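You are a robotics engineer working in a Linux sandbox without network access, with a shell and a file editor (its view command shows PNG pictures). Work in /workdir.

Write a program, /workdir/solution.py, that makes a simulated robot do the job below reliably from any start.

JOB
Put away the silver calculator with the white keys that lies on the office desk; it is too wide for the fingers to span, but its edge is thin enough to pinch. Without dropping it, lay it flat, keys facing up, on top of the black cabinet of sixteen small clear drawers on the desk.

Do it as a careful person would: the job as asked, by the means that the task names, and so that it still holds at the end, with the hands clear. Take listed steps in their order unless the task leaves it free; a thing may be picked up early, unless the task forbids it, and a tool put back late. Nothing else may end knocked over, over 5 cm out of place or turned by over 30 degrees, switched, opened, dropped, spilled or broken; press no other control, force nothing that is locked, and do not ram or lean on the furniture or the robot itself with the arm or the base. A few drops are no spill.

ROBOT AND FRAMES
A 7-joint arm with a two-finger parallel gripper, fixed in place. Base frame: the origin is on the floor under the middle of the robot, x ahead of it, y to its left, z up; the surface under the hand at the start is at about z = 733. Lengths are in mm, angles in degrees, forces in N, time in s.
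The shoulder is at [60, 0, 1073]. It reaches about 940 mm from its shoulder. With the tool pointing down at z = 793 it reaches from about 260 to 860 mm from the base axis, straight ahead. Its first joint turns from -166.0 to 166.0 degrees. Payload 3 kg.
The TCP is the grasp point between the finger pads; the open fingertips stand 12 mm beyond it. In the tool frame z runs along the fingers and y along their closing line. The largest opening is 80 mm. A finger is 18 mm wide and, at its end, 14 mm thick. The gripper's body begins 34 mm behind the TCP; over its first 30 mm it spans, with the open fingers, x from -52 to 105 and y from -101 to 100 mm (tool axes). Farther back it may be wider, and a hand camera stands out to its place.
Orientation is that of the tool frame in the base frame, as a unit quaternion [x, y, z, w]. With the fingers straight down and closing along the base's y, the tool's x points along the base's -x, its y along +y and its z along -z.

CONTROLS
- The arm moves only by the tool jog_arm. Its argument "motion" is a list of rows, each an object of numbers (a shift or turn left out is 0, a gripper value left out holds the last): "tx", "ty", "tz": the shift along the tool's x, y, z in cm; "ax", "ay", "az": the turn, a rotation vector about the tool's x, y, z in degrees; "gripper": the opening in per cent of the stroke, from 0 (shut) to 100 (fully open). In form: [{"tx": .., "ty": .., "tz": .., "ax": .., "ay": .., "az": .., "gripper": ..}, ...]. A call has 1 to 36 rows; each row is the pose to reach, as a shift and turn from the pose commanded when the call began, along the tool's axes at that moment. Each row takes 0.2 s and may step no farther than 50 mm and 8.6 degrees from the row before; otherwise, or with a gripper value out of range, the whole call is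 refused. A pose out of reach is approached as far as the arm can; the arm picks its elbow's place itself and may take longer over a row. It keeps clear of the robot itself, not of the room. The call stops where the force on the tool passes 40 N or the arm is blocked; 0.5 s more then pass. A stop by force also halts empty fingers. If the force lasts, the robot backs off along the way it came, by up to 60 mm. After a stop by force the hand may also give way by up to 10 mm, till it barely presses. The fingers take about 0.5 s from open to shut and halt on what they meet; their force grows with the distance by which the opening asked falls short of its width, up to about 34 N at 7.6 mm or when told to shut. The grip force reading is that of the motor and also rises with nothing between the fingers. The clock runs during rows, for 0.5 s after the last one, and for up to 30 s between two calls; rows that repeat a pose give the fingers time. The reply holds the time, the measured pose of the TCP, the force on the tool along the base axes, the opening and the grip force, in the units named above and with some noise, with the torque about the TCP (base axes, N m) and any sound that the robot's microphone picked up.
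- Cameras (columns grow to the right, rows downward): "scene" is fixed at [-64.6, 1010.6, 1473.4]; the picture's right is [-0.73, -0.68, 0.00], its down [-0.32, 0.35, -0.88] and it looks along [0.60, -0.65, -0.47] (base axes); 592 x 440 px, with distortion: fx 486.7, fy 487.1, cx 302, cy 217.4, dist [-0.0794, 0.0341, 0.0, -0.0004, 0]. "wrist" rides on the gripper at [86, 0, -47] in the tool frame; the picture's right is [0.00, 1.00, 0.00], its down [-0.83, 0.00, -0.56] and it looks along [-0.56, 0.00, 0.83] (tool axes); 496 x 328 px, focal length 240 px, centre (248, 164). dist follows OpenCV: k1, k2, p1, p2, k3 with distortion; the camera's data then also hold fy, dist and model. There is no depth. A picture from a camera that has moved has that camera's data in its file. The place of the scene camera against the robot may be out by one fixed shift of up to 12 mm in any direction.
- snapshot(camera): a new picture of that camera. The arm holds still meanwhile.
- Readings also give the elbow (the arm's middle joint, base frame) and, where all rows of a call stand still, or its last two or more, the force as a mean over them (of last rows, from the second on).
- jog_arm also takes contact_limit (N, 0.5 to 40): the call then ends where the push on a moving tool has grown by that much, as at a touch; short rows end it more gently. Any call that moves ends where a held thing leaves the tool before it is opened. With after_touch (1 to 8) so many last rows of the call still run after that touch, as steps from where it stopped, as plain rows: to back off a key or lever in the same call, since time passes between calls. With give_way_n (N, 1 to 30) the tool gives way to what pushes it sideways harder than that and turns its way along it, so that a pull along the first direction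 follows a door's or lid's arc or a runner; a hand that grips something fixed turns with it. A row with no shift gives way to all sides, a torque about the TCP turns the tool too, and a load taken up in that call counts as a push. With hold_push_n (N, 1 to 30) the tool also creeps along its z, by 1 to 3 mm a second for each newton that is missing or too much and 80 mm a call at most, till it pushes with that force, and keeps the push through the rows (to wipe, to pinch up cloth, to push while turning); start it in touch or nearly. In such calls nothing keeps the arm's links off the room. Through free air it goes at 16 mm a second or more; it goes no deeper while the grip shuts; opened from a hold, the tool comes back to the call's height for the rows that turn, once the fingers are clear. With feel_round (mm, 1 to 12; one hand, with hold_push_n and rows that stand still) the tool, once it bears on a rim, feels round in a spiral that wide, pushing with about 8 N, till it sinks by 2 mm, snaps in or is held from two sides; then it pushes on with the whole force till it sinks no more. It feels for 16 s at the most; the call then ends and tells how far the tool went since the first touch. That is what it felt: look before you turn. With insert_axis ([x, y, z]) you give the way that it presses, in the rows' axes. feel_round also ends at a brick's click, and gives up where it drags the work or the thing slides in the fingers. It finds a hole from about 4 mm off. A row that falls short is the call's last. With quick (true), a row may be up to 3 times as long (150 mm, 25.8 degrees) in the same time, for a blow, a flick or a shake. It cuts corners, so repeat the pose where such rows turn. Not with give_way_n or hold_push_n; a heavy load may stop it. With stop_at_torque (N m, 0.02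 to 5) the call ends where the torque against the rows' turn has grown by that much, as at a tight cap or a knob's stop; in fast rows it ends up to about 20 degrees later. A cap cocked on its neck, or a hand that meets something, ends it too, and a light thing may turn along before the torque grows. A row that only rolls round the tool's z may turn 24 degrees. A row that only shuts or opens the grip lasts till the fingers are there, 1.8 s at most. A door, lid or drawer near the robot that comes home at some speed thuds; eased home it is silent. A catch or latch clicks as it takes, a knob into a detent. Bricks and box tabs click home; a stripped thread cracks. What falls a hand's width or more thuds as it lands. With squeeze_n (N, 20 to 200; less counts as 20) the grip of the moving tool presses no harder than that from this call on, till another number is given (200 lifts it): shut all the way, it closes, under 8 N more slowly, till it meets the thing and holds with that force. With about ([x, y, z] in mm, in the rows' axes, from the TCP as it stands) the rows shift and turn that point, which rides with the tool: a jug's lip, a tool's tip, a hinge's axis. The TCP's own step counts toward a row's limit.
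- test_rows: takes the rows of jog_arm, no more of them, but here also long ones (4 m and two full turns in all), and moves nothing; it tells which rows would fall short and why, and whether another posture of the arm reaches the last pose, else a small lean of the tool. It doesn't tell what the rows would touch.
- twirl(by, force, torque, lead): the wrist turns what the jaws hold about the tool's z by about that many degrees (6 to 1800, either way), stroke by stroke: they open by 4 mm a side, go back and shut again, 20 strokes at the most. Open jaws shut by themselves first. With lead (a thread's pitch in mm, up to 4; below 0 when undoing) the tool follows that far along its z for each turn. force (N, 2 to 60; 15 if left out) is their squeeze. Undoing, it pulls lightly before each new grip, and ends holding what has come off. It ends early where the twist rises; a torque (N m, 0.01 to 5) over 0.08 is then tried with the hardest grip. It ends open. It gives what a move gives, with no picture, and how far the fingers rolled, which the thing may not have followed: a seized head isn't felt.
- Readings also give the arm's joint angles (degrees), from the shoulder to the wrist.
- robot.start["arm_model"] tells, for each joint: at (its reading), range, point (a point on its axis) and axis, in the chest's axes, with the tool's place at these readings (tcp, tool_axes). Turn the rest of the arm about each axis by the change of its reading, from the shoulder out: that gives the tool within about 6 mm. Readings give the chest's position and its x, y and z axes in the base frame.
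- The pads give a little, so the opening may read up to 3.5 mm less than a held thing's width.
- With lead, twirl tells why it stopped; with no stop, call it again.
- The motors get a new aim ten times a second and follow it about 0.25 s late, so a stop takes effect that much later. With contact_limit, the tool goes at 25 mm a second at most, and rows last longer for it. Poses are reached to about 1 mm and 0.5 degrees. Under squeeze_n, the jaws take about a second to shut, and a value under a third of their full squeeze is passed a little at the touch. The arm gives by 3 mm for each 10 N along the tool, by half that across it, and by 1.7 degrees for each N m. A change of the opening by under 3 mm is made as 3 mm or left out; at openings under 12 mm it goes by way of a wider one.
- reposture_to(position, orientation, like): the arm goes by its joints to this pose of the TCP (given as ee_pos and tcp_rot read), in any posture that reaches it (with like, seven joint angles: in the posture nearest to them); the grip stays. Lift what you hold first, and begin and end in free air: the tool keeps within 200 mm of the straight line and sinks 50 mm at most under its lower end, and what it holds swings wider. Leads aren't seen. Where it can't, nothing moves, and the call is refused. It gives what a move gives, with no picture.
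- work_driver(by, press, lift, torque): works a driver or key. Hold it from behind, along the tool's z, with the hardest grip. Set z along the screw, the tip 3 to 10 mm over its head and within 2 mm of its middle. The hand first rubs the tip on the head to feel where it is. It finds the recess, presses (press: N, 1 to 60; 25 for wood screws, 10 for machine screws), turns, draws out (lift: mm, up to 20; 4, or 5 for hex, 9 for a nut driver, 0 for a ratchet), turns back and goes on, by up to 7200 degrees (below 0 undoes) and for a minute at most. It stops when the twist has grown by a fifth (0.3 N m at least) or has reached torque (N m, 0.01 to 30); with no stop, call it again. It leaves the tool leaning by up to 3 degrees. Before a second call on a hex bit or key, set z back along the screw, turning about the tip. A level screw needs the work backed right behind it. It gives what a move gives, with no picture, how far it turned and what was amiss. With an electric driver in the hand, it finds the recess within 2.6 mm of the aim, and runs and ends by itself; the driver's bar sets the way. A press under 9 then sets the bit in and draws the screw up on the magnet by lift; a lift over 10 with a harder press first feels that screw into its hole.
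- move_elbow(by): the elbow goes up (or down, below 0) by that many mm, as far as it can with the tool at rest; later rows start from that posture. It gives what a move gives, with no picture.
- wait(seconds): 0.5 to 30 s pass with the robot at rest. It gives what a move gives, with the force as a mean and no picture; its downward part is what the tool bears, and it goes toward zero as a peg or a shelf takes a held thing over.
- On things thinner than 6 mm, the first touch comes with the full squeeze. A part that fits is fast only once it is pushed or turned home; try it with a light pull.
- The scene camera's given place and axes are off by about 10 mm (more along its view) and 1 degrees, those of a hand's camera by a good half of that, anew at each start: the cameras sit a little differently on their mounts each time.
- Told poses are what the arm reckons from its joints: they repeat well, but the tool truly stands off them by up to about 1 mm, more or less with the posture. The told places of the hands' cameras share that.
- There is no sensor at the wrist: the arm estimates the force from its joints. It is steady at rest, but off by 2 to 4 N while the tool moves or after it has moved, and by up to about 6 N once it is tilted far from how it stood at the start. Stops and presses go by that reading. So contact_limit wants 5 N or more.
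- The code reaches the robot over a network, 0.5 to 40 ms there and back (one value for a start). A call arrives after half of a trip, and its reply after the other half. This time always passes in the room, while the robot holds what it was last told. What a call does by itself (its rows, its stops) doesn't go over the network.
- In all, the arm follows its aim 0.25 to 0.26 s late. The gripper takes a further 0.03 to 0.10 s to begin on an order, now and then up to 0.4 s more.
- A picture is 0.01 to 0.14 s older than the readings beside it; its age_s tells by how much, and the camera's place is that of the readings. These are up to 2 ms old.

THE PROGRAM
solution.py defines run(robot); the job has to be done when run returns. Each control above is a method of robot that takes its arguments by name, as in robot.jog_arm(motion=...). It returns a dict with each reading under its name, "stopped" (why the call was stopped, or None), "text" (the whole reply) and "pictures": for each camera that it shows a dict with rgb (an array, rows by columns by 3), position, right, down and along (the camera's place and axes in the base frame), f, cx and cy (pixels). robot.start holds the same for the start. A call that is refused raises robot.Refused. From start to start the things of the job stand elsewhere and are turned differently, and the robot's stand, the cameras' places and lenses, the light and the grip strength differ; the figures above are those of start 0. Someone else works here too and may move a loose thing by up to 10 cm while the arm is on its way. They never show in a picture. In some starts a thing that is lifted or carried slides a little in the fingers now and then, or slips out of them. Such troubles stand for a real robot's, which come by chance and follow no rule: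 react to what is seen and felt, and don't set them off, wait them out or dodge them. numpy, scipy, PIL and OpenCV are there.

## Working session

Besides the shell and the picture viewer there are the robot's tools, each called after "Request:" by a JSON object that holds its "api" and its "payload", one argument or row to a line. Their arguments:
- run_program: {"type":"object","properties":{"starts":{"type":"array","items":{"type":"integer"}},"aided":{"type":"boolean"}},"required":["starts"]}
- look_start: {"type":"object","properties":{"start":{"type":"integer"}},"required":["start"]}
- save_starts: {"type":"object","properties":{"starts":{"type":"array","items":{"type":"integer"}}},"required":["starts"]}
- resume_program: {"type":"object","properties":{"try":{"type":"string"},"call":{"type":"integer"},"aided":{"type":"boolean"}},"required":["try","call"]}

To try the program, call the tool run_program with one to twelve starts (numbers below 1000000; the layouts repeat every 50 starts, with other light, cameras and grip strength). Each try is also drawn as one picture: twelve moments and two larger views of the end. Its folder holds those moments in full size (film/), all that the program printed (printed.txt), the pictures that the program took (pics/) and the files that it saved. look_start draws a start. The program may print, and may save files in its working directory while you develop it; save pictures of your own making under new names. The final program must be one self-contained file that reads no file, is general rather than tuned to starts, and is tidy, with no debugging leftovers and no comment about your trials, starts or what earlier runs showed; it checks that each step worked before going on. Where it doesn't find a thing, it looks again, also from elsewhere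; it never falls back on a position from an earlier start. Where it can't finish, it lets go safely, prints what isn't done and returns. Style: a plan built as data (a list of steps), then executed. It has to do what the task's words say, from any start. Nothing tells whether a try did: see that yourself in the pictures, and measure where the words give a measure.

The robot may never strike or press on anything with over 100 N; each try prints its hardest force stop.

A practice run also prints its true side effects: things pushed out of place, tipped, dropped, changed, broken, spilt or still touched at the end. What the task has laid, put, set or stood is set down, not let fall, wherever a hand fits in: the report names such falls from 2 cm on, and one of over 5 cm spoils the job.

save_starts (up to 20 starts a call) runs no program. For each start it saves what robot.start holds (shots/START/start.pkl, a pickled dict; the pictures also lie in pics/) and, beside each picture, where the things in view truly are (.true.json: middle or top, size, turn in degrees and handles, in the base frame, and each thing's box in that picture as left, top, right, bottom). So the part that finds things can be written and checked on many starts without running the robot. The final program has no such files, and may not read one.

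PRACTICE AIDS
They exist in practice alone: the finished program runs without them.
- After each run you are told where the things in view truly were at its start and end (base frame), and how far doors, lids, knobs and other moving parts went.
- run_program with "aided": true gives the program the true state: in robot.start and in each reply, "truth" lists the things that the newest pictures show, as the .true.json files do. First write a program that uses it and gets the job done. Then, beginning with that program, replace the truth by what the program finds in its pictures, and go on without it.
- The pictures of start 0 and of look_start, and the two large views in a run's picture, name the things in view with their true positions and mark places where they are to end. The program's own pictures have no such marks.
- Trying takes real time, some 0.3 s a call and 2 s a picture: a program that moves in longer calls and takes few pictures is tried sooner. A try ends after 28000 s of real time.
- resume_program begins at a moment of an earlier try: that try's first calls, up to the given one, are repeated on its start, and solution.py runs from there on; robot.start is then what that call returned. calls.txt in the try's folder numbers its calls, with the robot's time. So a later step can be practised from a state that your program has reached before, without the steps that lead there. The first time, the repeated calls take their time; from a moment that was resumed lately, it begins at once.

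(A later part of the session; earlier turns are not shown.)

Request:
{"api": "run_program", "payload": {
  "starts": [35,36,37,38,39]
}}

```text
start 35: the program ran to its end; ended at 141 s after 76 calls; force stops 0; side effects: none; picture: runs/029_start35/film.png
truly, at the start (base frame, mm): calculator middle [265.0, 612.0, 733.0], turned 98.0 degrees; spares cabinet top top [96.0, 894.0, 1023.0], turned -2.0 degrees; bill lamp switch middle [-185.0, 499.0, 869.0], turned to -25.0 degrees (shut -25.0, open 25.0)
truly, at the end (base frame, mm): calculator middle [177.0, 885.0, 1033.0], turned 85.0 degrees; spares cabinet top top [96.0, 894.0, 1023.0], turned -2.0 degrees; spare knob middle [143.0, 847.0, 965.0], turned -25.0 degrees; top third spares cabinet drawer middle [145.0, 887.0, 970.0], slid to 0.0 (shut 0.0, open 125.0); top right spares cabinet drawer middle [242.0, 884.0, 970.0], slid to 0.0 (shut 0.0, open 125.0); spare knob middle [145.0, 890.0, 965.0], turned 31.0 degrees; top second spares cabinet drawer middle [48.0, 890.0, 970.0], slid to 0.0 (shut 0.0, open 125.0); second third spares cabinet drawer middle [145.0, 887.0, 897.0], slid to 0.0 (shut 0.0, open 125.0); rubber foot middle [241.0, 864.0, 888.0], turned 29.0 degrees; second right spares cabinet drawer middle [242.0, 884.0, 897.0], slid to 0.0 (shut 0.0, open 125.0); second second spares cabinet drawer middle [48.0, 890.0, 897.0], slid to 0.0 (shut 0.0, open 125.0); top left spares cabinet drawer middle [-49.0, 893.0, 970.0], slid to 0.0 (shut 0.0, open 125.0); third third spares cabinet drawer middle [145.0, 887.0, 824.0], slid to 0.0 (shut 0.0, open 125.0); third right spares cabinet drawer middle [242.0, 884.0, 824.0], slid to 0.0 (shut 0.0, open 125.0); second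 left spares cabinet drawer middle [-49.0, 893.0, 897.0], slid to 0.0 (shut 0.0, open 125.0); star nozzle middle [46.0, 849.0, 815.0], turned 52.0 degrees
truly, parts that move: bill lamp switch turns from -25 (shut) to 25 (open) degrees: -25 at the start, -25 to -25 on the way, -25 at the end; top second spares cabinet drawer slides from 0 (shut) to 125 (open) mm: 0 at the start, 0 to 0 on the way, 0 at the end; top third spares cabinet drawer slides from 0 (shut) to 125 (open) mm: 0 at the start, 0 to 0 on the way, 0 at the end; top left spares cabinet drawer slides from 0 (shut) to 125 (open) mm: 0 at the start, 0 to 0 on the way, 0 at the end; top right spares cabinet drawer slides from 0 (shut) to 125 (open) mm: 0 at the start, 0 to 0 on the way, 0 at the end; second second spares cabinet drawer slides from 0 (shut) to 125 (open) mm: 0 at the start, 0 to 0 on the way, 0 at the end; second third spares cabinet drawer slides from 0 (shut) to 125 (open) mm: 0 at the start, 0 to 0 on the way, 0 at the end; second left spares cabinet drawer slides from 0 (shut) to 125 (open) mm: 0 at the start, 0 to 0 on the way, 0 at the end
The calculator lies flat, keys up, on top of the cabinet.

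start 36: the program ran to its end; ended at 136 s after 73 calls; force stops 0; side effects: none; picture: runs/029_start36/film.png
truly, at the start (base frame, mm): calculator middle [546.0, 303.0, 739.0], turned 63.0 degrees; spares cabinet top top [851.0, 242.0, 1029.0], turned -89.0 degrees; fire extinguisher middle [869.0, -279.0, 1308.0], turned -89.0 degrees
truly, at the end (base frame, mm): calculator middle [846.0, 319.0, 1039.0], turned -2.0 degrees; spares cabinet top top [851.0, 242.0, 1029.0], turned -89.0 degrees; top second spares cabinet drawer middle [846.0, 291.0, 977.0], slid to 0.0 (shut 0.0, open 125.0); top left spares cabinet drawer middle [844.0, 388.0, 977.0], slid to 0.0 (shut 0.0, open 125.0); spare knob middle [806.0, 193.0, 971.0], turned -113.0 degrees; top third spares cabinet drawer middle [847.0, 194.0, 977.0], slid to 0.0 (shut 0.0, open 125.0); hose fitting middle [802.0, 387.0, 900.0], turned -28.0 degrees; second second spares cabinet drawer middle [846.0, 291.0, 904.0], slid to 0.0 (shut 0.0, open 125.0); second left spares cabinet drawer middle [844.0, 388.0, 904.0], slid to 0.0 (shut 0.0, open 125.0); hose fitting middle [846.0, 387.0, 900.0], turned -31.0 degrees; second third spares cabinet drawer middle [847.0, 194.0, 904.0], slid to 0.0 (shut 0.0, open 125.0); top right spares cabinet drawer middle [848.0, 97.0, 977.0], slid to 0.0 (shut 0.0, open 125.0); star nozzle middle [805.0, 291.0, 821.0], turned -36.0 degrees; third second spares cabinet drawer middle [846.0, 291.0, 831.0], slid to 0.0 (shut 0.0, open 125.0); third left spares cabinet drawer middle [844.0, 388.0, 831.0], slid to 0.0 (shut 0.0, open 125.0); rubber foot middle [828.0, 96.0, 894.0], turned -58.0 degrees
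truly, parts that move: top third spares cabinet drawer slides from 0 (shut) to 125 (open) mm: 0 at the start, 0 to 0 on the way, 0 at the end; top second spares cabinet drawer slides from 0 (shut) to 125 (open) mm: 0 at the start, 0 to 0 on the way, 0 at the end; top right spares cabinet drawer slides from 0 (shut) to 125 (open) mm: 0 at the start, 0 to 0 on the way, 0 at the end; top left spares cabinet drawer slides from 0 (shut) to 125 (open) mm: 0 at the start, 0 to 0 on the way, 0 at the end; second third spares cabinet drawer slides from 0 (shut) to 125 (open) mm: 0 at the start, 0 to 0 on the way, 0 at the end; second second spares cabinet drawer slides from 0 (shut) to 125 (open) mm: 0 at the start, 0 to 0 on the way, 0 at the end; second right spares cabinet drawer slides from 0 (shut) to 125 (open) mm: 0 at the start, 0 to 0 on the way, 0 at the end; second left spares cabinet drawer slides from 0 (shut) to 125 (open) mm: 0 at the start, 0 to 0 on the way, 0 at the end
The calculator lies flat, keys up, on top of the cabinet.

start 37: the program ran to its end; ended at 128 s after 73 calls; force stops 0; side effects: none; picture: runs/029_start37/film.png
truly, at the start (base frame, mm): calculator middle [165.0, 645.0, 736.0], turned 53.0 degrees; spares cabinet top top [657.0, 542.0, 1026.0], turned -89.0 degrees
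truly, at the end (base frame, mm): calculator middle [659.0, 541.0, 1036.0], turned 2.0 degrees; spares cabinet top top [657.0, 542.0, 1026.0], turned -89.0 degrees; top third spares cabinet drawer middle [653.0, 494.0, 973.0], slid to 0.0 (shut 0.0, open 125.0); top second spares cabinet drawer middle [651.0, 590.0, 973.0], slid to 0.0 (shut 0.0, open 125.0); top right spares cabinet drawer middle [656.0, 397.0, 973.0], slid to 0.0 (shut 0.0, open 125.0); top left spares cabinet drawer middle [649.0, 687.0, 973.0], slid to 0.0 (shut 0.0, open 125.0); second third spares cabinet drawer middle [653.0, 494.0, 900.0], slid to 0.0 (shut 0.0, open 125.0); second second spares cabinet drawer middle [651.0, 590.0, 900.0], slid to 0.0 (shut 0.0, open 125.0); second right spares cabinet drawer middle [656.0, 397.0, 900.0], slid to 0.0 (shut 0.0, open 125.0); second left spares cabinet drawer middle [649.0, 687.0, 900.0], slid to 0.0 (shut 0.0, open 125.0); third third spares cabinet drawer middle [653.0, 494.0, 827.0], slid to 0.0 (shut 0.0, open 125.0); third second spares cabinet drawer middle [651.0, 590.0, 827.0], slid to 0.0 (shut 0.0, open 125.0); third right spares cabinet drawer middle [656.0, 397.0, 827.0], slid to 0.0 (shut 0.0, open 125.0); third left spares cabinet drawer middle [649.0, 687.0, 827.0], slid to 0.0 (shut 0.0, open 125.0); bottom third spares cabinet drawer middle [653.0, 494.0, 754.0], slid to 0.0 (shut 0.0, open 125.0); bottom second spares cabinet drawer middle [651.0, 590.0, 754.0], slid to 0.0 (shut 0.0, open 125.0)
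truly, parts that move: top third spares cabinet drawer slides from 0 (shut) to 125 (open) mm: 0 at the start, 0 to 0 on the way, 0 at the end; top second spares cabinet drawer slides from 0 (shut) to 125 (open) mm: 0 at the start, 0 to 0 on the way, 0 at the end; top right spares cabinet drawer slides from 0 (shut) to 125 (open) mm: 0 at the start, 0 to 0 on the way, 0 at the end; top left spares cabinet drawer slides from 0 (shut) to 125 (open) mm: 0 at the start, 0 to 0 on the way, 0 at the end; second third spares cabinet drawer slides from 0 (shut) to 125 (open) mm: 0 at the start, 0 to 0 on the way, 0 at the end; second second spares cabinet drawer slides from 0 (shut) to 125 (open) mm: 0 at the start, 0 to 0 on the way, 0 at the end; second right spares cabinet drawer slides from 0 (shut) to 125 (open) mm: 0 at the start, 0 to 0 on the way, 0 at the end; second left spares cabinet drawer slides from 0 (shut) to 125 (open) mm: 0 at the start, 0 to 0 on the way, 0 at the end
The calculator lies flat, keys up, on top of the cabinet.

start 38: the program ran to its end; ended at 129 s after 74 calls; force stops 0; side effects: none; picture: runs/029_start38/film.png
truly, at the start (base frame, mm): calculator middle [608.0, 41.0, 733.0], turned -106.0 degrees; spares cabinet top top [860.0, 62.0, 1023.0], turned -94.0 degrees
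truly, at the end (base frame, mm): calculator middle [865.0, 145.0, 1033.0], turned 176.0 degrees; spares cabinet top top [860.0, 62.0, 1023.0], turned -94.0 degrees; top second spares cabinet drawer middle [858.0, 111.0, 970.0], slid to 0.0 (shut 0.0, open 125.0); top left spares cabinet drawer middle [865.0, 208.0, 970.0], slid to 0.0 (shut 0.0, open 125.0); top third spares cabinet drawer middle [851.0, 14.0, 970.0], slid to 0.0 (shut 0.0, open 125.0); second second spares cabinet drawer middle [858.0, 111.0, 897.0], slid to 0.0 (shut 0.0, open 125.0); second left spares cabinet drawer middle [865.0, 208.0, 897.0], slid to 0.0 (shut 0.0, open 125.0); second third spares cabinet drawer middle [851.0, 14.0, 897.0], slid to 0.0 (shut 0.0, open 125.0); top right spares cabinet drawer middle [844.0, -83.0, 970.0], slid to 0.0 (shut 0.0, open 125.0); third second spares cabinet drawer middle [858.0, 111.0, 824.0], slid to 0.0 (shut 0.0, open 125.0); third left spares cabinet drawer middle [865.0, 208.0, 824.0], slid to 0.0 (shut 0.0, open 125.0); second right spares cabinet drawer middle [844.0, -83.0, 897.0], slid to 0.0 (shut 0.0, open 125.0); third third spares cabinet drawer middle [851.0, 14.0, 824.0], slid to 0.0 (shut 0.0, open 125.0); third right spares cabinet drawer middle [844.0, -83.0, 824.0], slid to 0.0 (shut 0.0, open 125.0); bottom second spares cabinet drawer middle [858.0, 111.0, 751.0], slid to 0.0 (shut 0.0, open 125.0); bottom left spares cabinet drawer middle [865.0, 208.0, 751.0], slid to 0.0 (shut 0.0, open 125.0)
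truly, parts that move: top second spares cabinet drawer slides from 0 (shut) to 125 (open) mm: 0 at the start, 0 to 0 on the way, 0 at the end; top third spares cabinet drawer slides from 0 (shut) to 125 (open) mm: 0 at the start, 0 to 0 on the way, 0 at the end; top left spares cabinet drawer slides from 0 (shut) to 125 (open) mm: 0 at the start, 0 to 0 on the way, 0 at the end; top right spares cabinet drawer slides from 0 (shut) to 125 (open) mm: 0 at the start, 0 to 0 on the way, 0 at the end; second second spares cabinet drawer slides from 0 (shut) to 125 (open) mm: 0 at the start, 0 to 0 on the way, 0 at the end; second third spares cabinet drawer slides from 0 (shut) to 125 (open) mm: 0 at the start, 0 to 0 on the way, 0 at the end; second left spares cabinet drawer slides from 0 (shut) to 125 (open) mm: 0 at the start, 0 to 0 on the way, 0 at the end; bill lamp switch turns from -25 (shut) to 25 (open) degrees: -25 at the start, -25 to -25 on the way, -25 at the end
The calculator lies flat, keys up, on top of the cabinet.

start 39: the program ran to its end; ended at 156 s after 93 calls; force stops 1, the hardest at 40 N; side effects: none; picture: runs/029_start39/film.png
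truly, at the start (base frame, mm): calculator middle [159.0, 456.0, 744.0], turned -83.0 degrees; spares cabinet top top [658.0, 471.0, 1034.0], turned -94.0 degrees
truly, at the end (base frame, mm): calculator middle [657.0, 470.0, 1044.0], turned -4.0 degrees; spares cabinet top top [658.0, 471.0, 1034.0], turned -94.0 degrees; spare knob middle [609.0, 426.0, 977.0], turned -117.0 degrees; top third spares cabinet drawer middle [650.0, 423.0, 982.0], slid to 0.0 (shut 0.0, open 125.0); top second spares cabinet drawer middle [656.0, 520.0, 982.0], slid to 0.0 (shut 0.0, open 125.0); top right spares cabinet drawer middle [644.0, 326.0, 982.0], slid to 0.0 (shut 0.0, open 125.0); top left spares cabinet drawer middle [662.0, 617.0, 982.0], slid to 0.0 (shut 0.0, open 125.0); second third spares cabinet drawer middle [650.0, 423.0, 909.0], slid to 0.0 (shut 0.0, open 125.0); second second spares cabinet drawer middle [656.0, 520.0, 909.0], slid to 0.0 (shut 0.0, open 125.0); hose fitting middle [620.0, 619.0, 906.0], turned -32.0 degrees; second right spares cabinet drawer middle [644.0, 326.0, 909.0], slid to 0.0 (shut 0.0, open 125.0); second left spares cabinet drawer middle [662.0, 617.0, 909.0], slid to 0.0 (shut 0.0, open 125.0); star nozzle middle [615.0, 523.0, 827.0], turned -40.0 degrees; third third spares cabinet drawer middle [650.0, 423.0, 836.0], slid to 0.0 (shut 0.0, open 125.0); third second spares cabinet drawer middle [656.0, 520.0, 836.0], slid to 0.0 (shut 0.0, open 125.0); third right spares cabinet drawer middle [644.0, 326.0, 836.0], slid to 0.0 (shut 0.0, open 125.0)
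truly, parts that move: top third spares cabinet drawer slides from 0 (shut) to 125 (open) mm: 0 at the start, 0 to 0 on the way, 0 at the end; top second spares cabinet drawer slides from 0 (shut) to 125 (open) mm: 0 at the start, 0 to 0 on the way, 0 at the end; top right spares cabinet drawer slides from 0 (shut) to 125 (open) mm: 0 at the start, 0 to 0 on the way, 0 at the end; second third spares cabinet drawer slides from 0 (shut) to 125 (open) mm: 0 at the start, 0 to 0 on the way, 0 at the end; top left spares cabinet drawer slides from 0 (shut) to 125 (open) mm: 0 at the start, 0 to 0 on the way, 0 at the end; second second spares cabinet drawer slides from 0 (shut) to 125 (open) mm: 0 at the start, 0 to 0 on the way, 0 at the end; second right spares cabinet drawer slides from 0 (shut) to 125 (open) mm: 0 at the start, 0 to 0 on the way, 0 at the end; second left spares cabinet drawer slides from 0 (shut) to 125 (open) mm: 0 at the start, 0 to 0 on the way, 0 at the end
The calculator lies flat, keys up, on top of the cabinet.
```

View /workdir/runs/029_start39/film.png

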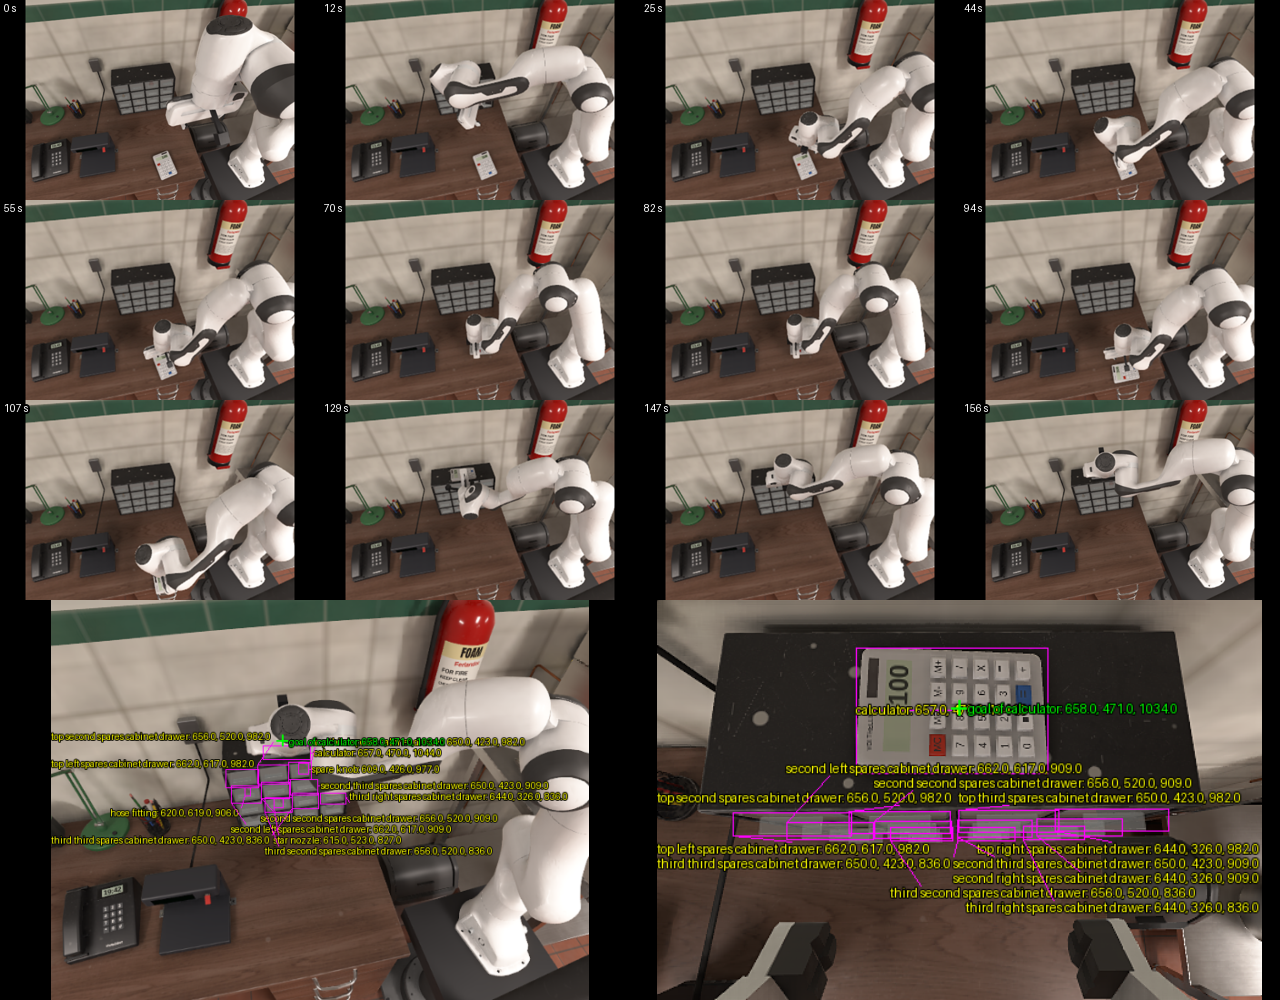

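```bash
cd /workdir && awk '{printf "%s:%s:%s ", $1,$2,substr($4,1,3)}' runs/029_start39/calls.txt; ls runs/029_start39
```

```text
1:1.0:wai 2:1.0:sna 3:5.7:rep 4:6.7:wai 5:6.7:sna 6:11.7:rep 7:12.7:wai 8:12.7:sna 9:16.2:rep 10:17.2:wai 11:17.2:sna 12:20.6:rep 13:21.6:wai 14:21.6:sna 15:24.8:rep 16:25.8:wai 17:25.8:sna 18:32.9:rep 19:33.9:wai 20:33.9:sna 21:39.1:rep 22:40.1:wai 23:40.1:sna 24:43.5:rep 25:44.5:wai 26:44.5:sna 27:47.2:rep 28:48.5:jog 29:49.7:jog 30:50.7:wai 31:50.7:sna 32:53.5:jog 33:54.1:jog 34:55.2:jog 35:57.5:rep 36:58.5:wai 37:58.5:sna 38:61.4:rep 39:62.5:jog 40:63.5:wai 41:63.5:sna 42:66.0:jog 43:70.3:jog 44:71.4:jog 45:73.1:rep 46:74.1:wai 47:74.1:sna 48:76.4:rep 49:77.5:jog 50:78.5:wai 51:78.5:sna 52:81.7:jog 53:85.6:jog 54:86.7:jog 55:88.4:rep 56:89.4:wai 57:89.4:sna 58:91.3:jog 59:93.7:rep 60:96.4:jog 61:97.4:wai 62:97.4:sna 63:101.4:jog 64:102.2:jog 65:103.3:jog 66:105.9:rep 67:106.9:wai 68:106.9:sna 69:108.8:jog 70:112.2:rep 71:113.7:rep 72:116.6:jog 73:121.3:jog 74:124.8:jog 75:127.5:rep 76:128.8:rep 77:132.5:jog 78:135.4:jog 79:137.7:jog 80:139.5:rep 81:140.5:wai 82:140.5:sna 83:142.3:jog 84:144.1:rep 85:147.0:jog 86:148.0:wai 87:148.0:sna 88:152.1:jog 89:152.8:jog 90:154.0:jog 91:155.5:rep 92:156.5:wai 93:156.5:sna calls.txt
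film
film.png
pics
printed.txt
solution.py
```

```bash
cd /workdir && cmp solution.py dev/main.py && echo same && wc -l solution.py
```

```text
same
1044 solution.py
```

Request:
{"api": "run_program", "payload": {
  "starts": [40,41,42,43,44],
  "aided": false
}}

```text
start 40: the program ran to its end; ended at 143 s after 82 calls; force stops 0; side effects: none; picture: runs/030_start40/film.png
truly, at the start (base frame, mm): calculator middle [131.0, 467.0, 748.0], turned -66.0 degrees; spares cabinet top top [101.0, 882.0, 1038.0], turned -2.0 degrees
truly, at the end (base frame, mm): calculator middle [186.0, 871.0, 1048.0], turned -92.0 degrees; spares cabinet top top [101.0, 882.0, 1038.0], turned -2.0 degrees; spare knob middle [148.0, 835.0, 980.0], turned -25.0 degrees; top third spares cabinet drawer middle [149.0, 875.0, 986.0], slid to 0.0 (shut 0.0, open 125.0); top right spares cabinet drawer middle [246.0, 873.0, 986.0], slid to 0.0 (shut 0.0, open 125.0); top second spares cabinet drawer middle [52.0, 878.0, 986.0], slid to 0.0 (shut 0.0, open 125.0); second third spares cabinet drawer middle [149.0, 875.0, 913.0], slid to 0.0 (shut 0.0, open 125.0); second right spares cabinet drawer middle [246.0, 873.0, 913.0], slid to 0.0 (shut 0.0, open 125.0); second second spares cabinet drawer middle [52.0, 878.0, 913.0], slid to 0.0 (shut 0.0, open 125.0); top left spares cabinet drawer middle [-45.0, 881.0, 986.0], slid to 0.0 (shut 0.0, open 125.0); third third spares cabinet drawer middle [149.0, 875.0, 840.0], slid to 0.0 (shut 0.0, open 125.0); third right spares cabinet drawer middle [246.0, 873.0, 840.0], slid to 0.0 (shut 0.0, open 125.0); second left spares cabinet drawer middle [-45.0, 881.0, 913.0], slid to 0.0 (shut 0.0, open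 125.0); star nozzle middle [51.0, 837.0, 830.0], turned 52.0 degrees; third second spares cabinet drawer middle [52.0, 878.0, 840.0], slid to 0.0 (shut 0.0, open 125.0); third left spares cabinet drawer middle [-45.0, 881.0, 840.0], slid to 0.0 (shut 0.0, open 125.0)
truly, parts that move: top third spares cabinet drawer slides from 0 (shut) to 125 (open) mm: 0 at the start, 0 to 0 on the way, 0 at the end; top second spares cabinet drawer slides from 0 (shut) to 125 (open) mm: 0 at the start, 0 to 0 on the way, 0 at the end; top right spares cabinet drawer slides from 0 (shut) to 125 (open) mm: 0 at the start, 0 to 0 on the way, 0 at the end; top left spares cabinet drawer slides from 0 (shut) to 125 (open) mm: 0 at the start, 0 to 0 on the way, 0 at the end; second third spares cabinet drawer slides from 0 (shut) to 125 (open) mm: 0 at the start, 0 to 0 on the way, 0 at the end; second second spares cabinet drawer slides from 0 (shut) to 125 (open) mm: 0 at the start, 0 to 0 on the way, 0 at the end; bill lamp switch turns from -25 (shut) to 25 (open) degrees: -25 at the start, -25 to -25 on the way, -25 at the end; second right spares cabinet drawer slides from 0 (shut) to 125 (open) mm: 0 at the start, 0 to 0 on the way, 0 at the end
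Could not push it fully onto the top: the calculator has been moved
The calculator lies flat, keys up, on top of the cabinet.

start 41: the program ran to its end; ended at 157 s after 86 calls; force stops 1, the hardest at 40 N; side effects: none; picture: runs/030_start41/film.png
truly, at the start (base frame, mm): calculator middle [464.0, 2.0, 743.0], turned 65.0 degrees; spares cabinet top top [876.0, 44.0, 1033.0], turned -83.0 degrees
truly, at the end (base frame, mm): calculator middle [878.0, -41.0, 1043.0], turned 2.0 degrees; spares cabinet top top [876.0, 44.0, 1033.0], turned -83.0 degrees; spare knob middle [836.0, -9.0, 975.0], turned -107.0 degrees; top third spares cabinet drawer middle [876.0, -5.0, 980.0], slid to 0.0 (shut 0.0, open 125.0); top right spares cabinet drawer middle [888.0, -101.0, 980.0], slid to 0.0 (shut 0.0, open 125.0); top second spares cabinet drawer middle [865.0, 92.0, 980.0], slid to 0.0 (shut 0.0, open 125.0); second third spares cabinet drawer middle [876.0, -5.0, 907.0], slid to 0.0 (shut 0.0, open 125.0); rubber foot middle [868.0, -104.0, 898.0], turned -52.0 degrees; second right spares cabinet drawer middle [888.0, -101.0, 907.0], slid to 0.0 (shut 0.0, open 125.0); second second spares cabinet drawer middle [865.0, 92.0, 907.0], slid to 0.0 (shut 0.0, open 125.0); top left spares cabinet drawer middle [854.0, 188.0, 980.0], slid to 0.0 (shut 0.0, open 125.0); third third spares cabinet drawer middle [876.0, -5.0, 834.0], slid to 0.0 (shut 0.0, open 125.0); hose fitting middle [812.0, 183.0, 904.0], turned -22.0 degrees; third right spares cabinet drawer middle [888.0, -101.0, 834.0], slid to 0.0 (shut 0.0, open 125.0); second left spares cabinet drawer middle [854.0, 188.0, 907.0], slid to 0.0 (shut 0.0, open 125.0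); star nozzle middle [824.0, 87.0, 825.0], turned -30.0 degrees
truly, parts that move: top third spares cabinet drawer slides from 0 (shut) to 125 (open) mm: 0 at the start, 0 to 0 on the way, 0 at the end; top second spares cabinet drawer slides from 0 (shut) to 125 (open) mm: 0 at the start, 0 to 0 on the way, 0 at the end; top right spares cabinet drawer slides from 0 (shut) to 125 (open) mm: 0 at the start, 0 to 0 on the way, 0 at the end; top left spares cabinet drawer slides from 0 (shut) to 125 (open) mm: 0 at the start, 0 to 0 on the way, 0 at the end; second third spares cabinet drawer slides from 0 (shut) to 125 (open) mm: 0 at the start, 0 to 0 on the way, 0 at the end; second second spares cabinet drawer slides from 0 (shut) to 125 (open) mm: 0 at the start, 0 to 0 on the way, 0 at the end; bill lamp switch turns from -25 (shut) to 25 (open) degrees: -25 at the start, -25 to -25 on the way, -25 at the end; second right spares cabinet drawer slides from 0 (shut) to 125 (open) mm: 0 at the start, 0 to 0 on the way, 0 at the end
Could not line the calculator up with the edge: the calculator has been moved
The calculator lies flat, keys up, on top of the cabinet.

start 42: the program ran to its end; ended at 151 s after 111 calls; force stops 0; side effects: calculator tipped; calculator on the floor; calculator was dropped, not set down; calculator was let fall 72 cm into its place; picture: runs/030_start42/film.png
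truly, at the start (base frame, mm): calculator middle [525.0, 126.0, 732.0], turned 145.0 degrees; spares cabinet top top [669.0, 591.0, 1022.0], turned -43.0 degrees; spare knob middle [674.0, 525.0, 965.0], turned -67.0 degrees; bill lamp switch middle [197.0, 480.0, 868.0], turned to -25.0 degrees (shut -25.0, open 25.0)
truly, at the end (base frame, mm): spares cabinet top top [669.0, 591.0, 1022.0], turned -43.0 degrees
truly, parts that move: bill lamp switch turns from -25 (shut) to 25 (open) degrees: -25 at the start, -25 to -25 on the way, -25 at the end; top second spares cabinet drawer slides from 0 (shut) to 125 (open) mm: 0 at the start, 0 to 0 on the way, 0 at the end; top third spares cabinet drawer slides from 0 (shut) to 125 (open) mm: 0 at the start, 0 to 0 on the way, 0 at the end; top left spares cabinet drawer slides from 0 (shut) to 125 (open) mm: 0 at the start, 0 to 0 on the way, 0 at the end; top right spares cabinet drawer slides from 0 (shut) to 125 (open) mm: 0 at the start, 0 to 0 on the way, 0 at the end; second second spares cabinet drawer slides from 0 (shut) to 125 (open) mm: 0 at the start, 0 to 0 on the way, 0 at the end; second third spares cabinet drawer slides from 0 (shut) to 125 (open) mm: 0 at the start, 0 to 0 on the way, 0 at the end; second left spares cabinet drawer slides from 0 (shut) to 125 (open) mm: 0 at the start, 0 to 0 on the way, 0 at the end
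Could not push it part way over the edge: the calculator does not overhang as it should
Could not find the calculator: the calculator is nowhere in sight
Could not find the calculator: the calculator is nowhere in sight
Could not find the calculator: the calculator is nowhere in sight
Could not find the calculator: the calculator is nowhere in sight
Could not find the calculator: the calculator is nowhere in sight
Could not find the calculator: the calculator is nowhere in sight
Could not find the calculator: the calculator is nowhere in sight
Not done: find the calculator; calibrate the hand camera; measure the cabinet; measure the desk's edges; choose an edge of the desk; line the calculator up with the edge; push it part way over the edge; pinch its overhanging side; lift it; carry it to the cabinet; set it down across the top's front edge; push it fully onto the top

start 43: the program ran to its end; ended at 154 s after 84 calls; force stops 0; side effects: none; picture: runs/030_start43/film.png
truly, at the start (base frame, mm): calculator middle [409.0, -210.0, 731.0], turned 123.0 degrees; spares cabinet top top [880.0, 19.0, 1021.0], turned -85.0 degrees
truly, at the end (base frame, mm): calculator middle [887.0, -60.0, 1031.0], turned 6.0 degrees; spares cabinet top top [880.0, 19.0, 1021.0], turned -85.0 degrees; top third spares cabinet drawer middle [879.0, -30.0, 969.0], slid to 0.0 (shut 0.0, open 125.0); top right spares cabinet drawer middle [888.0, -127.0, 969.0], slid to 0.0 (shut 0.0, open 125.0); top second spares cabinet drawer middle [871.0, 67.0, 969.0], slid to 0.0 (shut 0.0, open 125.0); second third spares cabinet drawer middle [879.0, -30.0, 896.0], slid to 0.0 (shut 0.0, open 125.0); second right spares cabinet drawer middle [888.0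, -127.0, 896.0], slid to 0.0 (shut 0.0, open 125.0); second second spares cabinet drawer middle [871.0, 67.0, 896.0], slid to 0.0 (shut 0.0, open 125.0); top left spares cabinet drawer middle [863.0, 163.0, 969.0], slid to 0.0 (shut 0.0, open 125.0); third third spares cabinet drawer middle [879.0, -30.0, 823.0], slid to 0.0 (shut 0.0, open 125.0); third right spares cabinet drawer middle [888.0, -127.0, 823.0], slid to 0.0 (shut 0.0, open 125.0); second left spares cabinet drawer middle [863.0, 163.0, 896.0], slid to 0.0 (shut 0.0, open 125.0); third second spares cabinet drawer middle [871.0, 67.0, 823.0], slid to 0.0 (shut 0.0, open 125.0); third left spares cabinet drawer middle [863.0, 163.0, 823.0], slid to 0.0 (shut 0.0, open 125.0); bottom third spares cabinet drawer middle [879.0, -30.0, 750.0], slid to 0.0 (shut 0.0, open 125.0); bottom right spares cabinet drawer middle [888.0, -127.0, 750.0], slid to 0.0 (shut 0.0, open 125.0)
truly, parts that move: top third spares cabinet drawer slides from 0 (shut) to 125 (open) mm: 0 at the start, 0 to 0 on the way, 0 at the end; top second spares cabinet drawer slides from 0 (shut) to 125 (open) mm: 0 at the start, 0 to 0 on the way, 0 at the end; top right spares cabinet drawer slides from 0 (shut) to 125 (open) mm: 0 at the start, 0 to 0 on the way, 0 at the end; top left spares cabinet drawer slides from 0 (shut) to 125 (open) mm: 0 at the start, 0 to 0 on the way, 0 at the end; second third spares cabinet drawer slides from 0 (shut) to 125 (open) mm: 0 at the start, 0 to 0 on the way, 0 at the end; second second spares cabinet drawer slides from 0 (shut) to 125 (open) mm: 0 at the start, 0 to 0 on the way, 0 at the end; bill lamp switch turns from -25 (shut) to 25 (open) degrees: -25 at the start, -25 to -25 on the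 way, -25 at the end; second right spares cabinet drawer slides from 0 (shut) to 125 (open) mm: 0 at the start, 0 to 0 on the way, 0 at the end
The calculator lies flat, keys up, on top of the cabinet.

start 44: the program ran to its end; ended at 169 s after 95 calls; force stops 0; side effects: none; picture: runs/030_start44/film.png
truly, at the start (base frame, mm): calculator middle [278.0, 339.0, 740.0], turned -82.0 degrees; spares cabinet top top [105.0, 871.0, 1030.0], turned -3.0 degrees
truly, at the end (base frame, mm): calculator middle [183.0, 868.0, 1040.0], turned -92.0 degrees; spares cabinet top top [105.0, 871.0, 1030.0], turned -3.0 degrees; spare knob middle [150.0, 823.0, 973.0], turned -27.0 degrees; top third spares cabinet drawer middle [153.0, 864.0, 978.0], slid to 0.0 (shut 0.0, open 125.0); top right spares cabinet drawer middle [250.0, 859.0, 978.0], slid to 0.0 (shut 0.0, open 125.0); top second spares cabinet drawer middle [56.0, 869.0, 978.0], slid to 0.0 (shut 0.0, open 125.0); second third spares cabinet drawer middle [153.0, 864.0, 905.0], slid to 0.0 (shut 0.0, open 125.0); second right spares cabinet drawer middle [250.0, 859.0, 905.0], slid to 0.0 (shut 0.0, open 125.0); second second spares cabinet drawer middle [56.0, 869.0, 905.0], slid to 0.0 (shut 0.0, open 125.0); top left spares cabinet drawer middle [-41.0, 874.0, 978.0], slid to 0.0 (shut 0.0, open 125.0); third third spares cabinet drawer middle [153.0, 864.0, 832.0], slid to 0.0 (shut 0.0, open 125.0); third right spares cabinet drawer middle [250.0, 859.0, 832.0], slid to 0.0 (shut 0.0, open 125.0); second left spares cabinet drawer middle [-41.0, 874.0, 905.0], slid to 0.0 (shut 0.0, open 125.0); star nozzle middle [53.0, 828.0, 823.0], turned 51.0 degrees; third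 second spares cabinet drawer middle [56.0, 869.0, 832.0], slid to 0.0 (shut 0.0, open 125.0); third left spares cabinet drawer middle [-41.0, 874.0, 832.0], slid to 0.0 (shut 0.0, open 125.0)
truly, parts that move: top third spares cabinet drawer slides from 0 (shut) to 125 (open) mm: 0 at the start, 0 to 0 on the way, 0 at the end; top second spares cabinet drawer slides from 0 (shut) to 125 (open) mm: 0 at the start, 0 to 0 on the way, 0 at the end; top right spares cabinet drawer slides from 0 (shut) to 125 (open) mm: 0 at the start, 0 to 0 on the way, 0 at the end; top left spares cabinet drawer slides from 0 (shut) to 125 (open) mm: 0 at the start, 0 to 0 on the way, 0 at the end; second third spares cabinet drawer slides from 0 (shut) to 125 (open) mm: 0 at the start, 0 to 0 on the way, 0 at the end; second second spares cabinet drawer slides from 0 (shut) to 125 (open) mm: 0 at the start, 0 to 0 on the way, 0 at the end; second right spares cabinet drawer slides from 0 (shut) to 125 (open) mm: 0 at the start, 0 to 0 on the way, 0 at the end; second left spares cabinet drawer slides from 0 (shut) to 125 (open) mm: 0 at the start, 0 to 0 on the way, 0 at the end
Could not line the calculator up with the edge: the calculator has been moved
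The calculator lies flat, keys up, on top of the cabinet.
```

View /workdir/runs/030_start42/film.png

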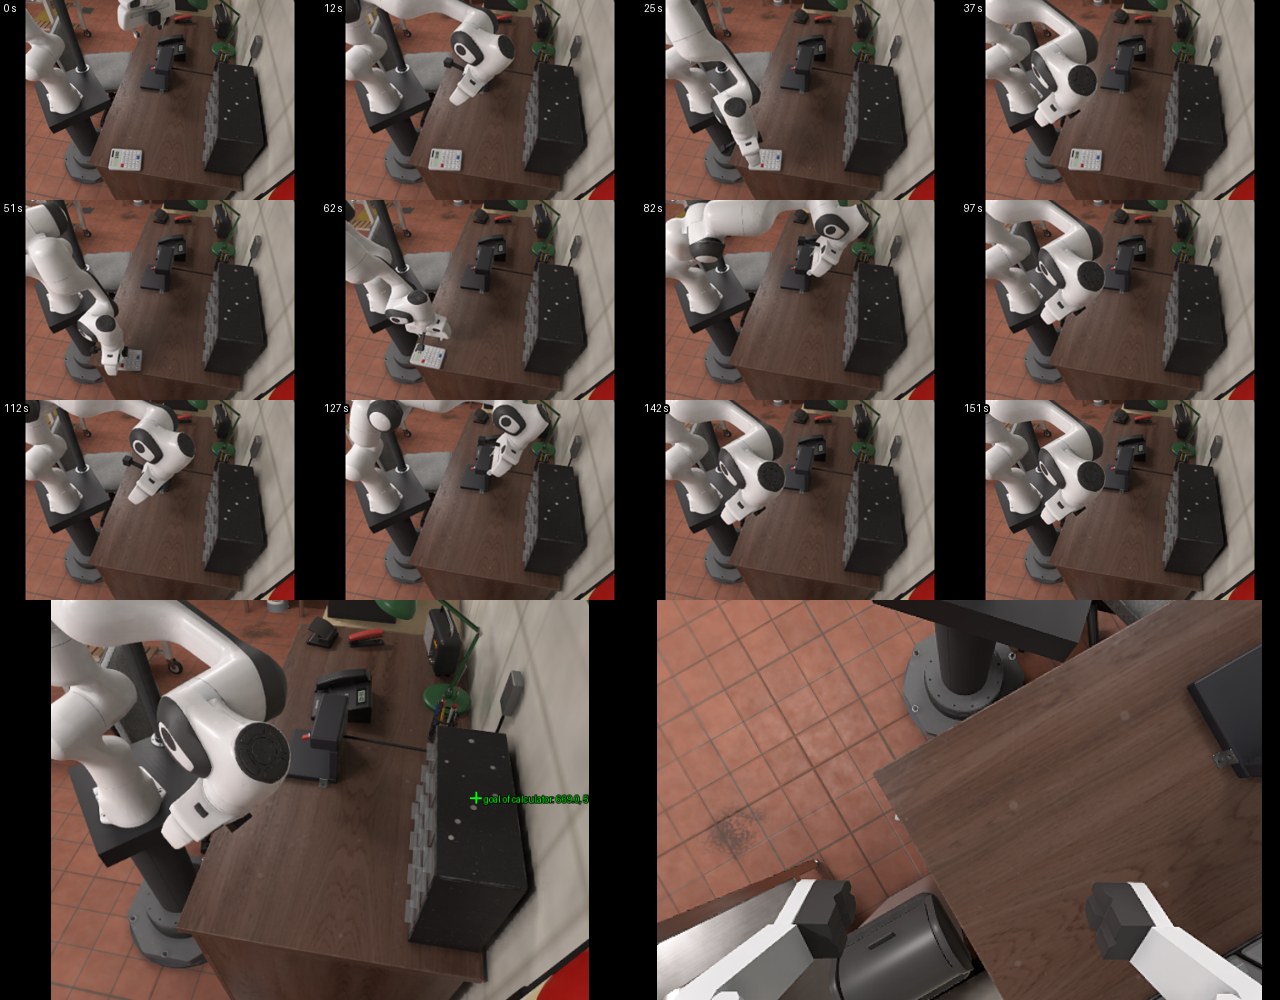

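```bash
cd /workdir && cut -c1-260 runs/030_start42/calls.txt | head -90; ls runs/030_start42 runs/030_start42/pics runs/030_start42/film
```

```text
1 1.0 s wait
2 1.0 s snapshot
3 5.8 s reposture_to
4 6.8 s wait
5 6.8 s snapshot
6 11.8 s reposture_to
7 12.8 s wait
8 12.8 s snapshot
9 16.3 s reposture_to
10 17.3 s wait
11 17.3 s snapshot
12 20.6 s reposture_to
13 21.6 s wait
14 21.6 s snapshot
15 24.8 s reposture_to
16 25.8 s wait
17 25.8 s snapshot
18 31.0 s reposture_to
19 32.0 s wait
20 32.0 s snapshot
21 37.2 s reposture_to
22 38.2 s wait
23 38.2 s snapshot
24 40.9 s reposture_to
25 42.0 s wait
26 42.0 s snapshot
27 44.6 s reposture_to
28 45.9 s jog_arm
29 47.0 s jog_arm
30 48.1 s wait
31 48.1 s snapshot
32 51.2 s jog_arm
33 53.7 s jog_arm
34 54.8 s jog_arm
35 56.6 s reposture_to
36 57.6 s wait
37 57.6 s snapshot
38 59.6 s jog_arm
39 62.2 s reposture_to
40 64.9 s jog_arm
41 66.0 s wait
42 66.0 s snapshot
43 69.8 s jog_arm
44 70.5 s jog_arm
45 71.6 s jog_arm
46 74.7 s reposture_to
47 75.7 s wait
48 75.7 s snapshot
49 78.4 s reposture_to
50 79.4 s wait
51 79.4 s snapshot
52 82.0 s reposture_to
53 83.0 s wait
54 83.0 s snapshot
55 85.6 s reposture_to
56 86.6 s wait
57 86.6 s snapshot
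58 89.7 s reposture_to
59 90.7 s wait
60 90.7 s snapshot
61 93.0 s reposture_to
62 94.0 s wait
63 94.1 s snapshot
64 97.3 s reposture_to
65 98.3 s wait
66 98.3 s snapshot
67 101.1 s reposture_to
68 102.1 s wait
69 102.1 s snapshot
70 105.1 s reposture_to
71 106.1 s wait
72 106.1 s snapshot
73 109.2 s reposture_to
74 110.3 s wait
75 110.3 s snapshot
76 112.3 s reposture_to
77 113.3 s wait
78 113.3 s snapshot
79 115.8 s reposture_to
80 116.8 s wait
81 116.8 s snapshot
82 119.9 s reposture_to
83 120.9 s wait
84 120.9 s snapshot
85 122.8 s reposture_to
86 123.8 s wait
87 123.8 s snapshot
88 126.0 s reposture_to
89 127.0 s wait
90 127.1 s snapshot
runs/030_start42:
calls.txt
film
film.png
pics
printed.txt
solution.py

runs/030_start42/film:
00_0s.png
01_12s.png
02_25s.png
03_37s.png
04_51s.png
05_62s.png
06_82s.png
07_97s.png
08_112s.png
09_127s.png
10_142s.png
11_151s.png

runs/030_start42/pics:
000_scene.json
000_scene.png
000_wrist.json
000_wrist.png
002_wrist.json
002_wrist.png
006_wrist.json
006_wrist.png
010_wrist.json
010_wrist.png
014_wrist.json
014_wrist.png
017_wrist.json
017_wrist.png
021_wrist.json
021_wrist.png
025_wrist.json
025_wrist.png
029_wrist.json
029_wrist.png
032_wrist.json
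032_wrist.png
038_wrist.json
038_wrist.png
046_wrist.json
046_wrist.png
052_wrist.json
052_wrist.png
060_wrist.json
060_wrist.png
063_wrist.json
063_wrist.png
067_wrist.json
067_wrist.png
070_wrist.json
070_wrist.png
074_wrist.json
074_wrist.png
077_wrist.json
077_wrist.png
081_wrist.json
081_wrist.png
084_wrist.json
084_wrist.png
088_wrist.json
088_wrist.png
091_wrist.json
091_wrist.png
095_wrist.json
095_wrist.png
098_wrist.json
098_wrist.png
102_wrist.json
102_wrist.png
105_wrist.json
105_wrist.png
109_wrist.json
109_wrist.png
112_wrist.json
112_wrist.png
116_wrist.json
116_wrist.png
119_wrist.json
119_wrist.png
123_wrist.json
123_wrist.png
126_wrist.json
126_wrist.png
129_wrist.json
129_wrist.png
133_wrist.json
133_wrist.png
```

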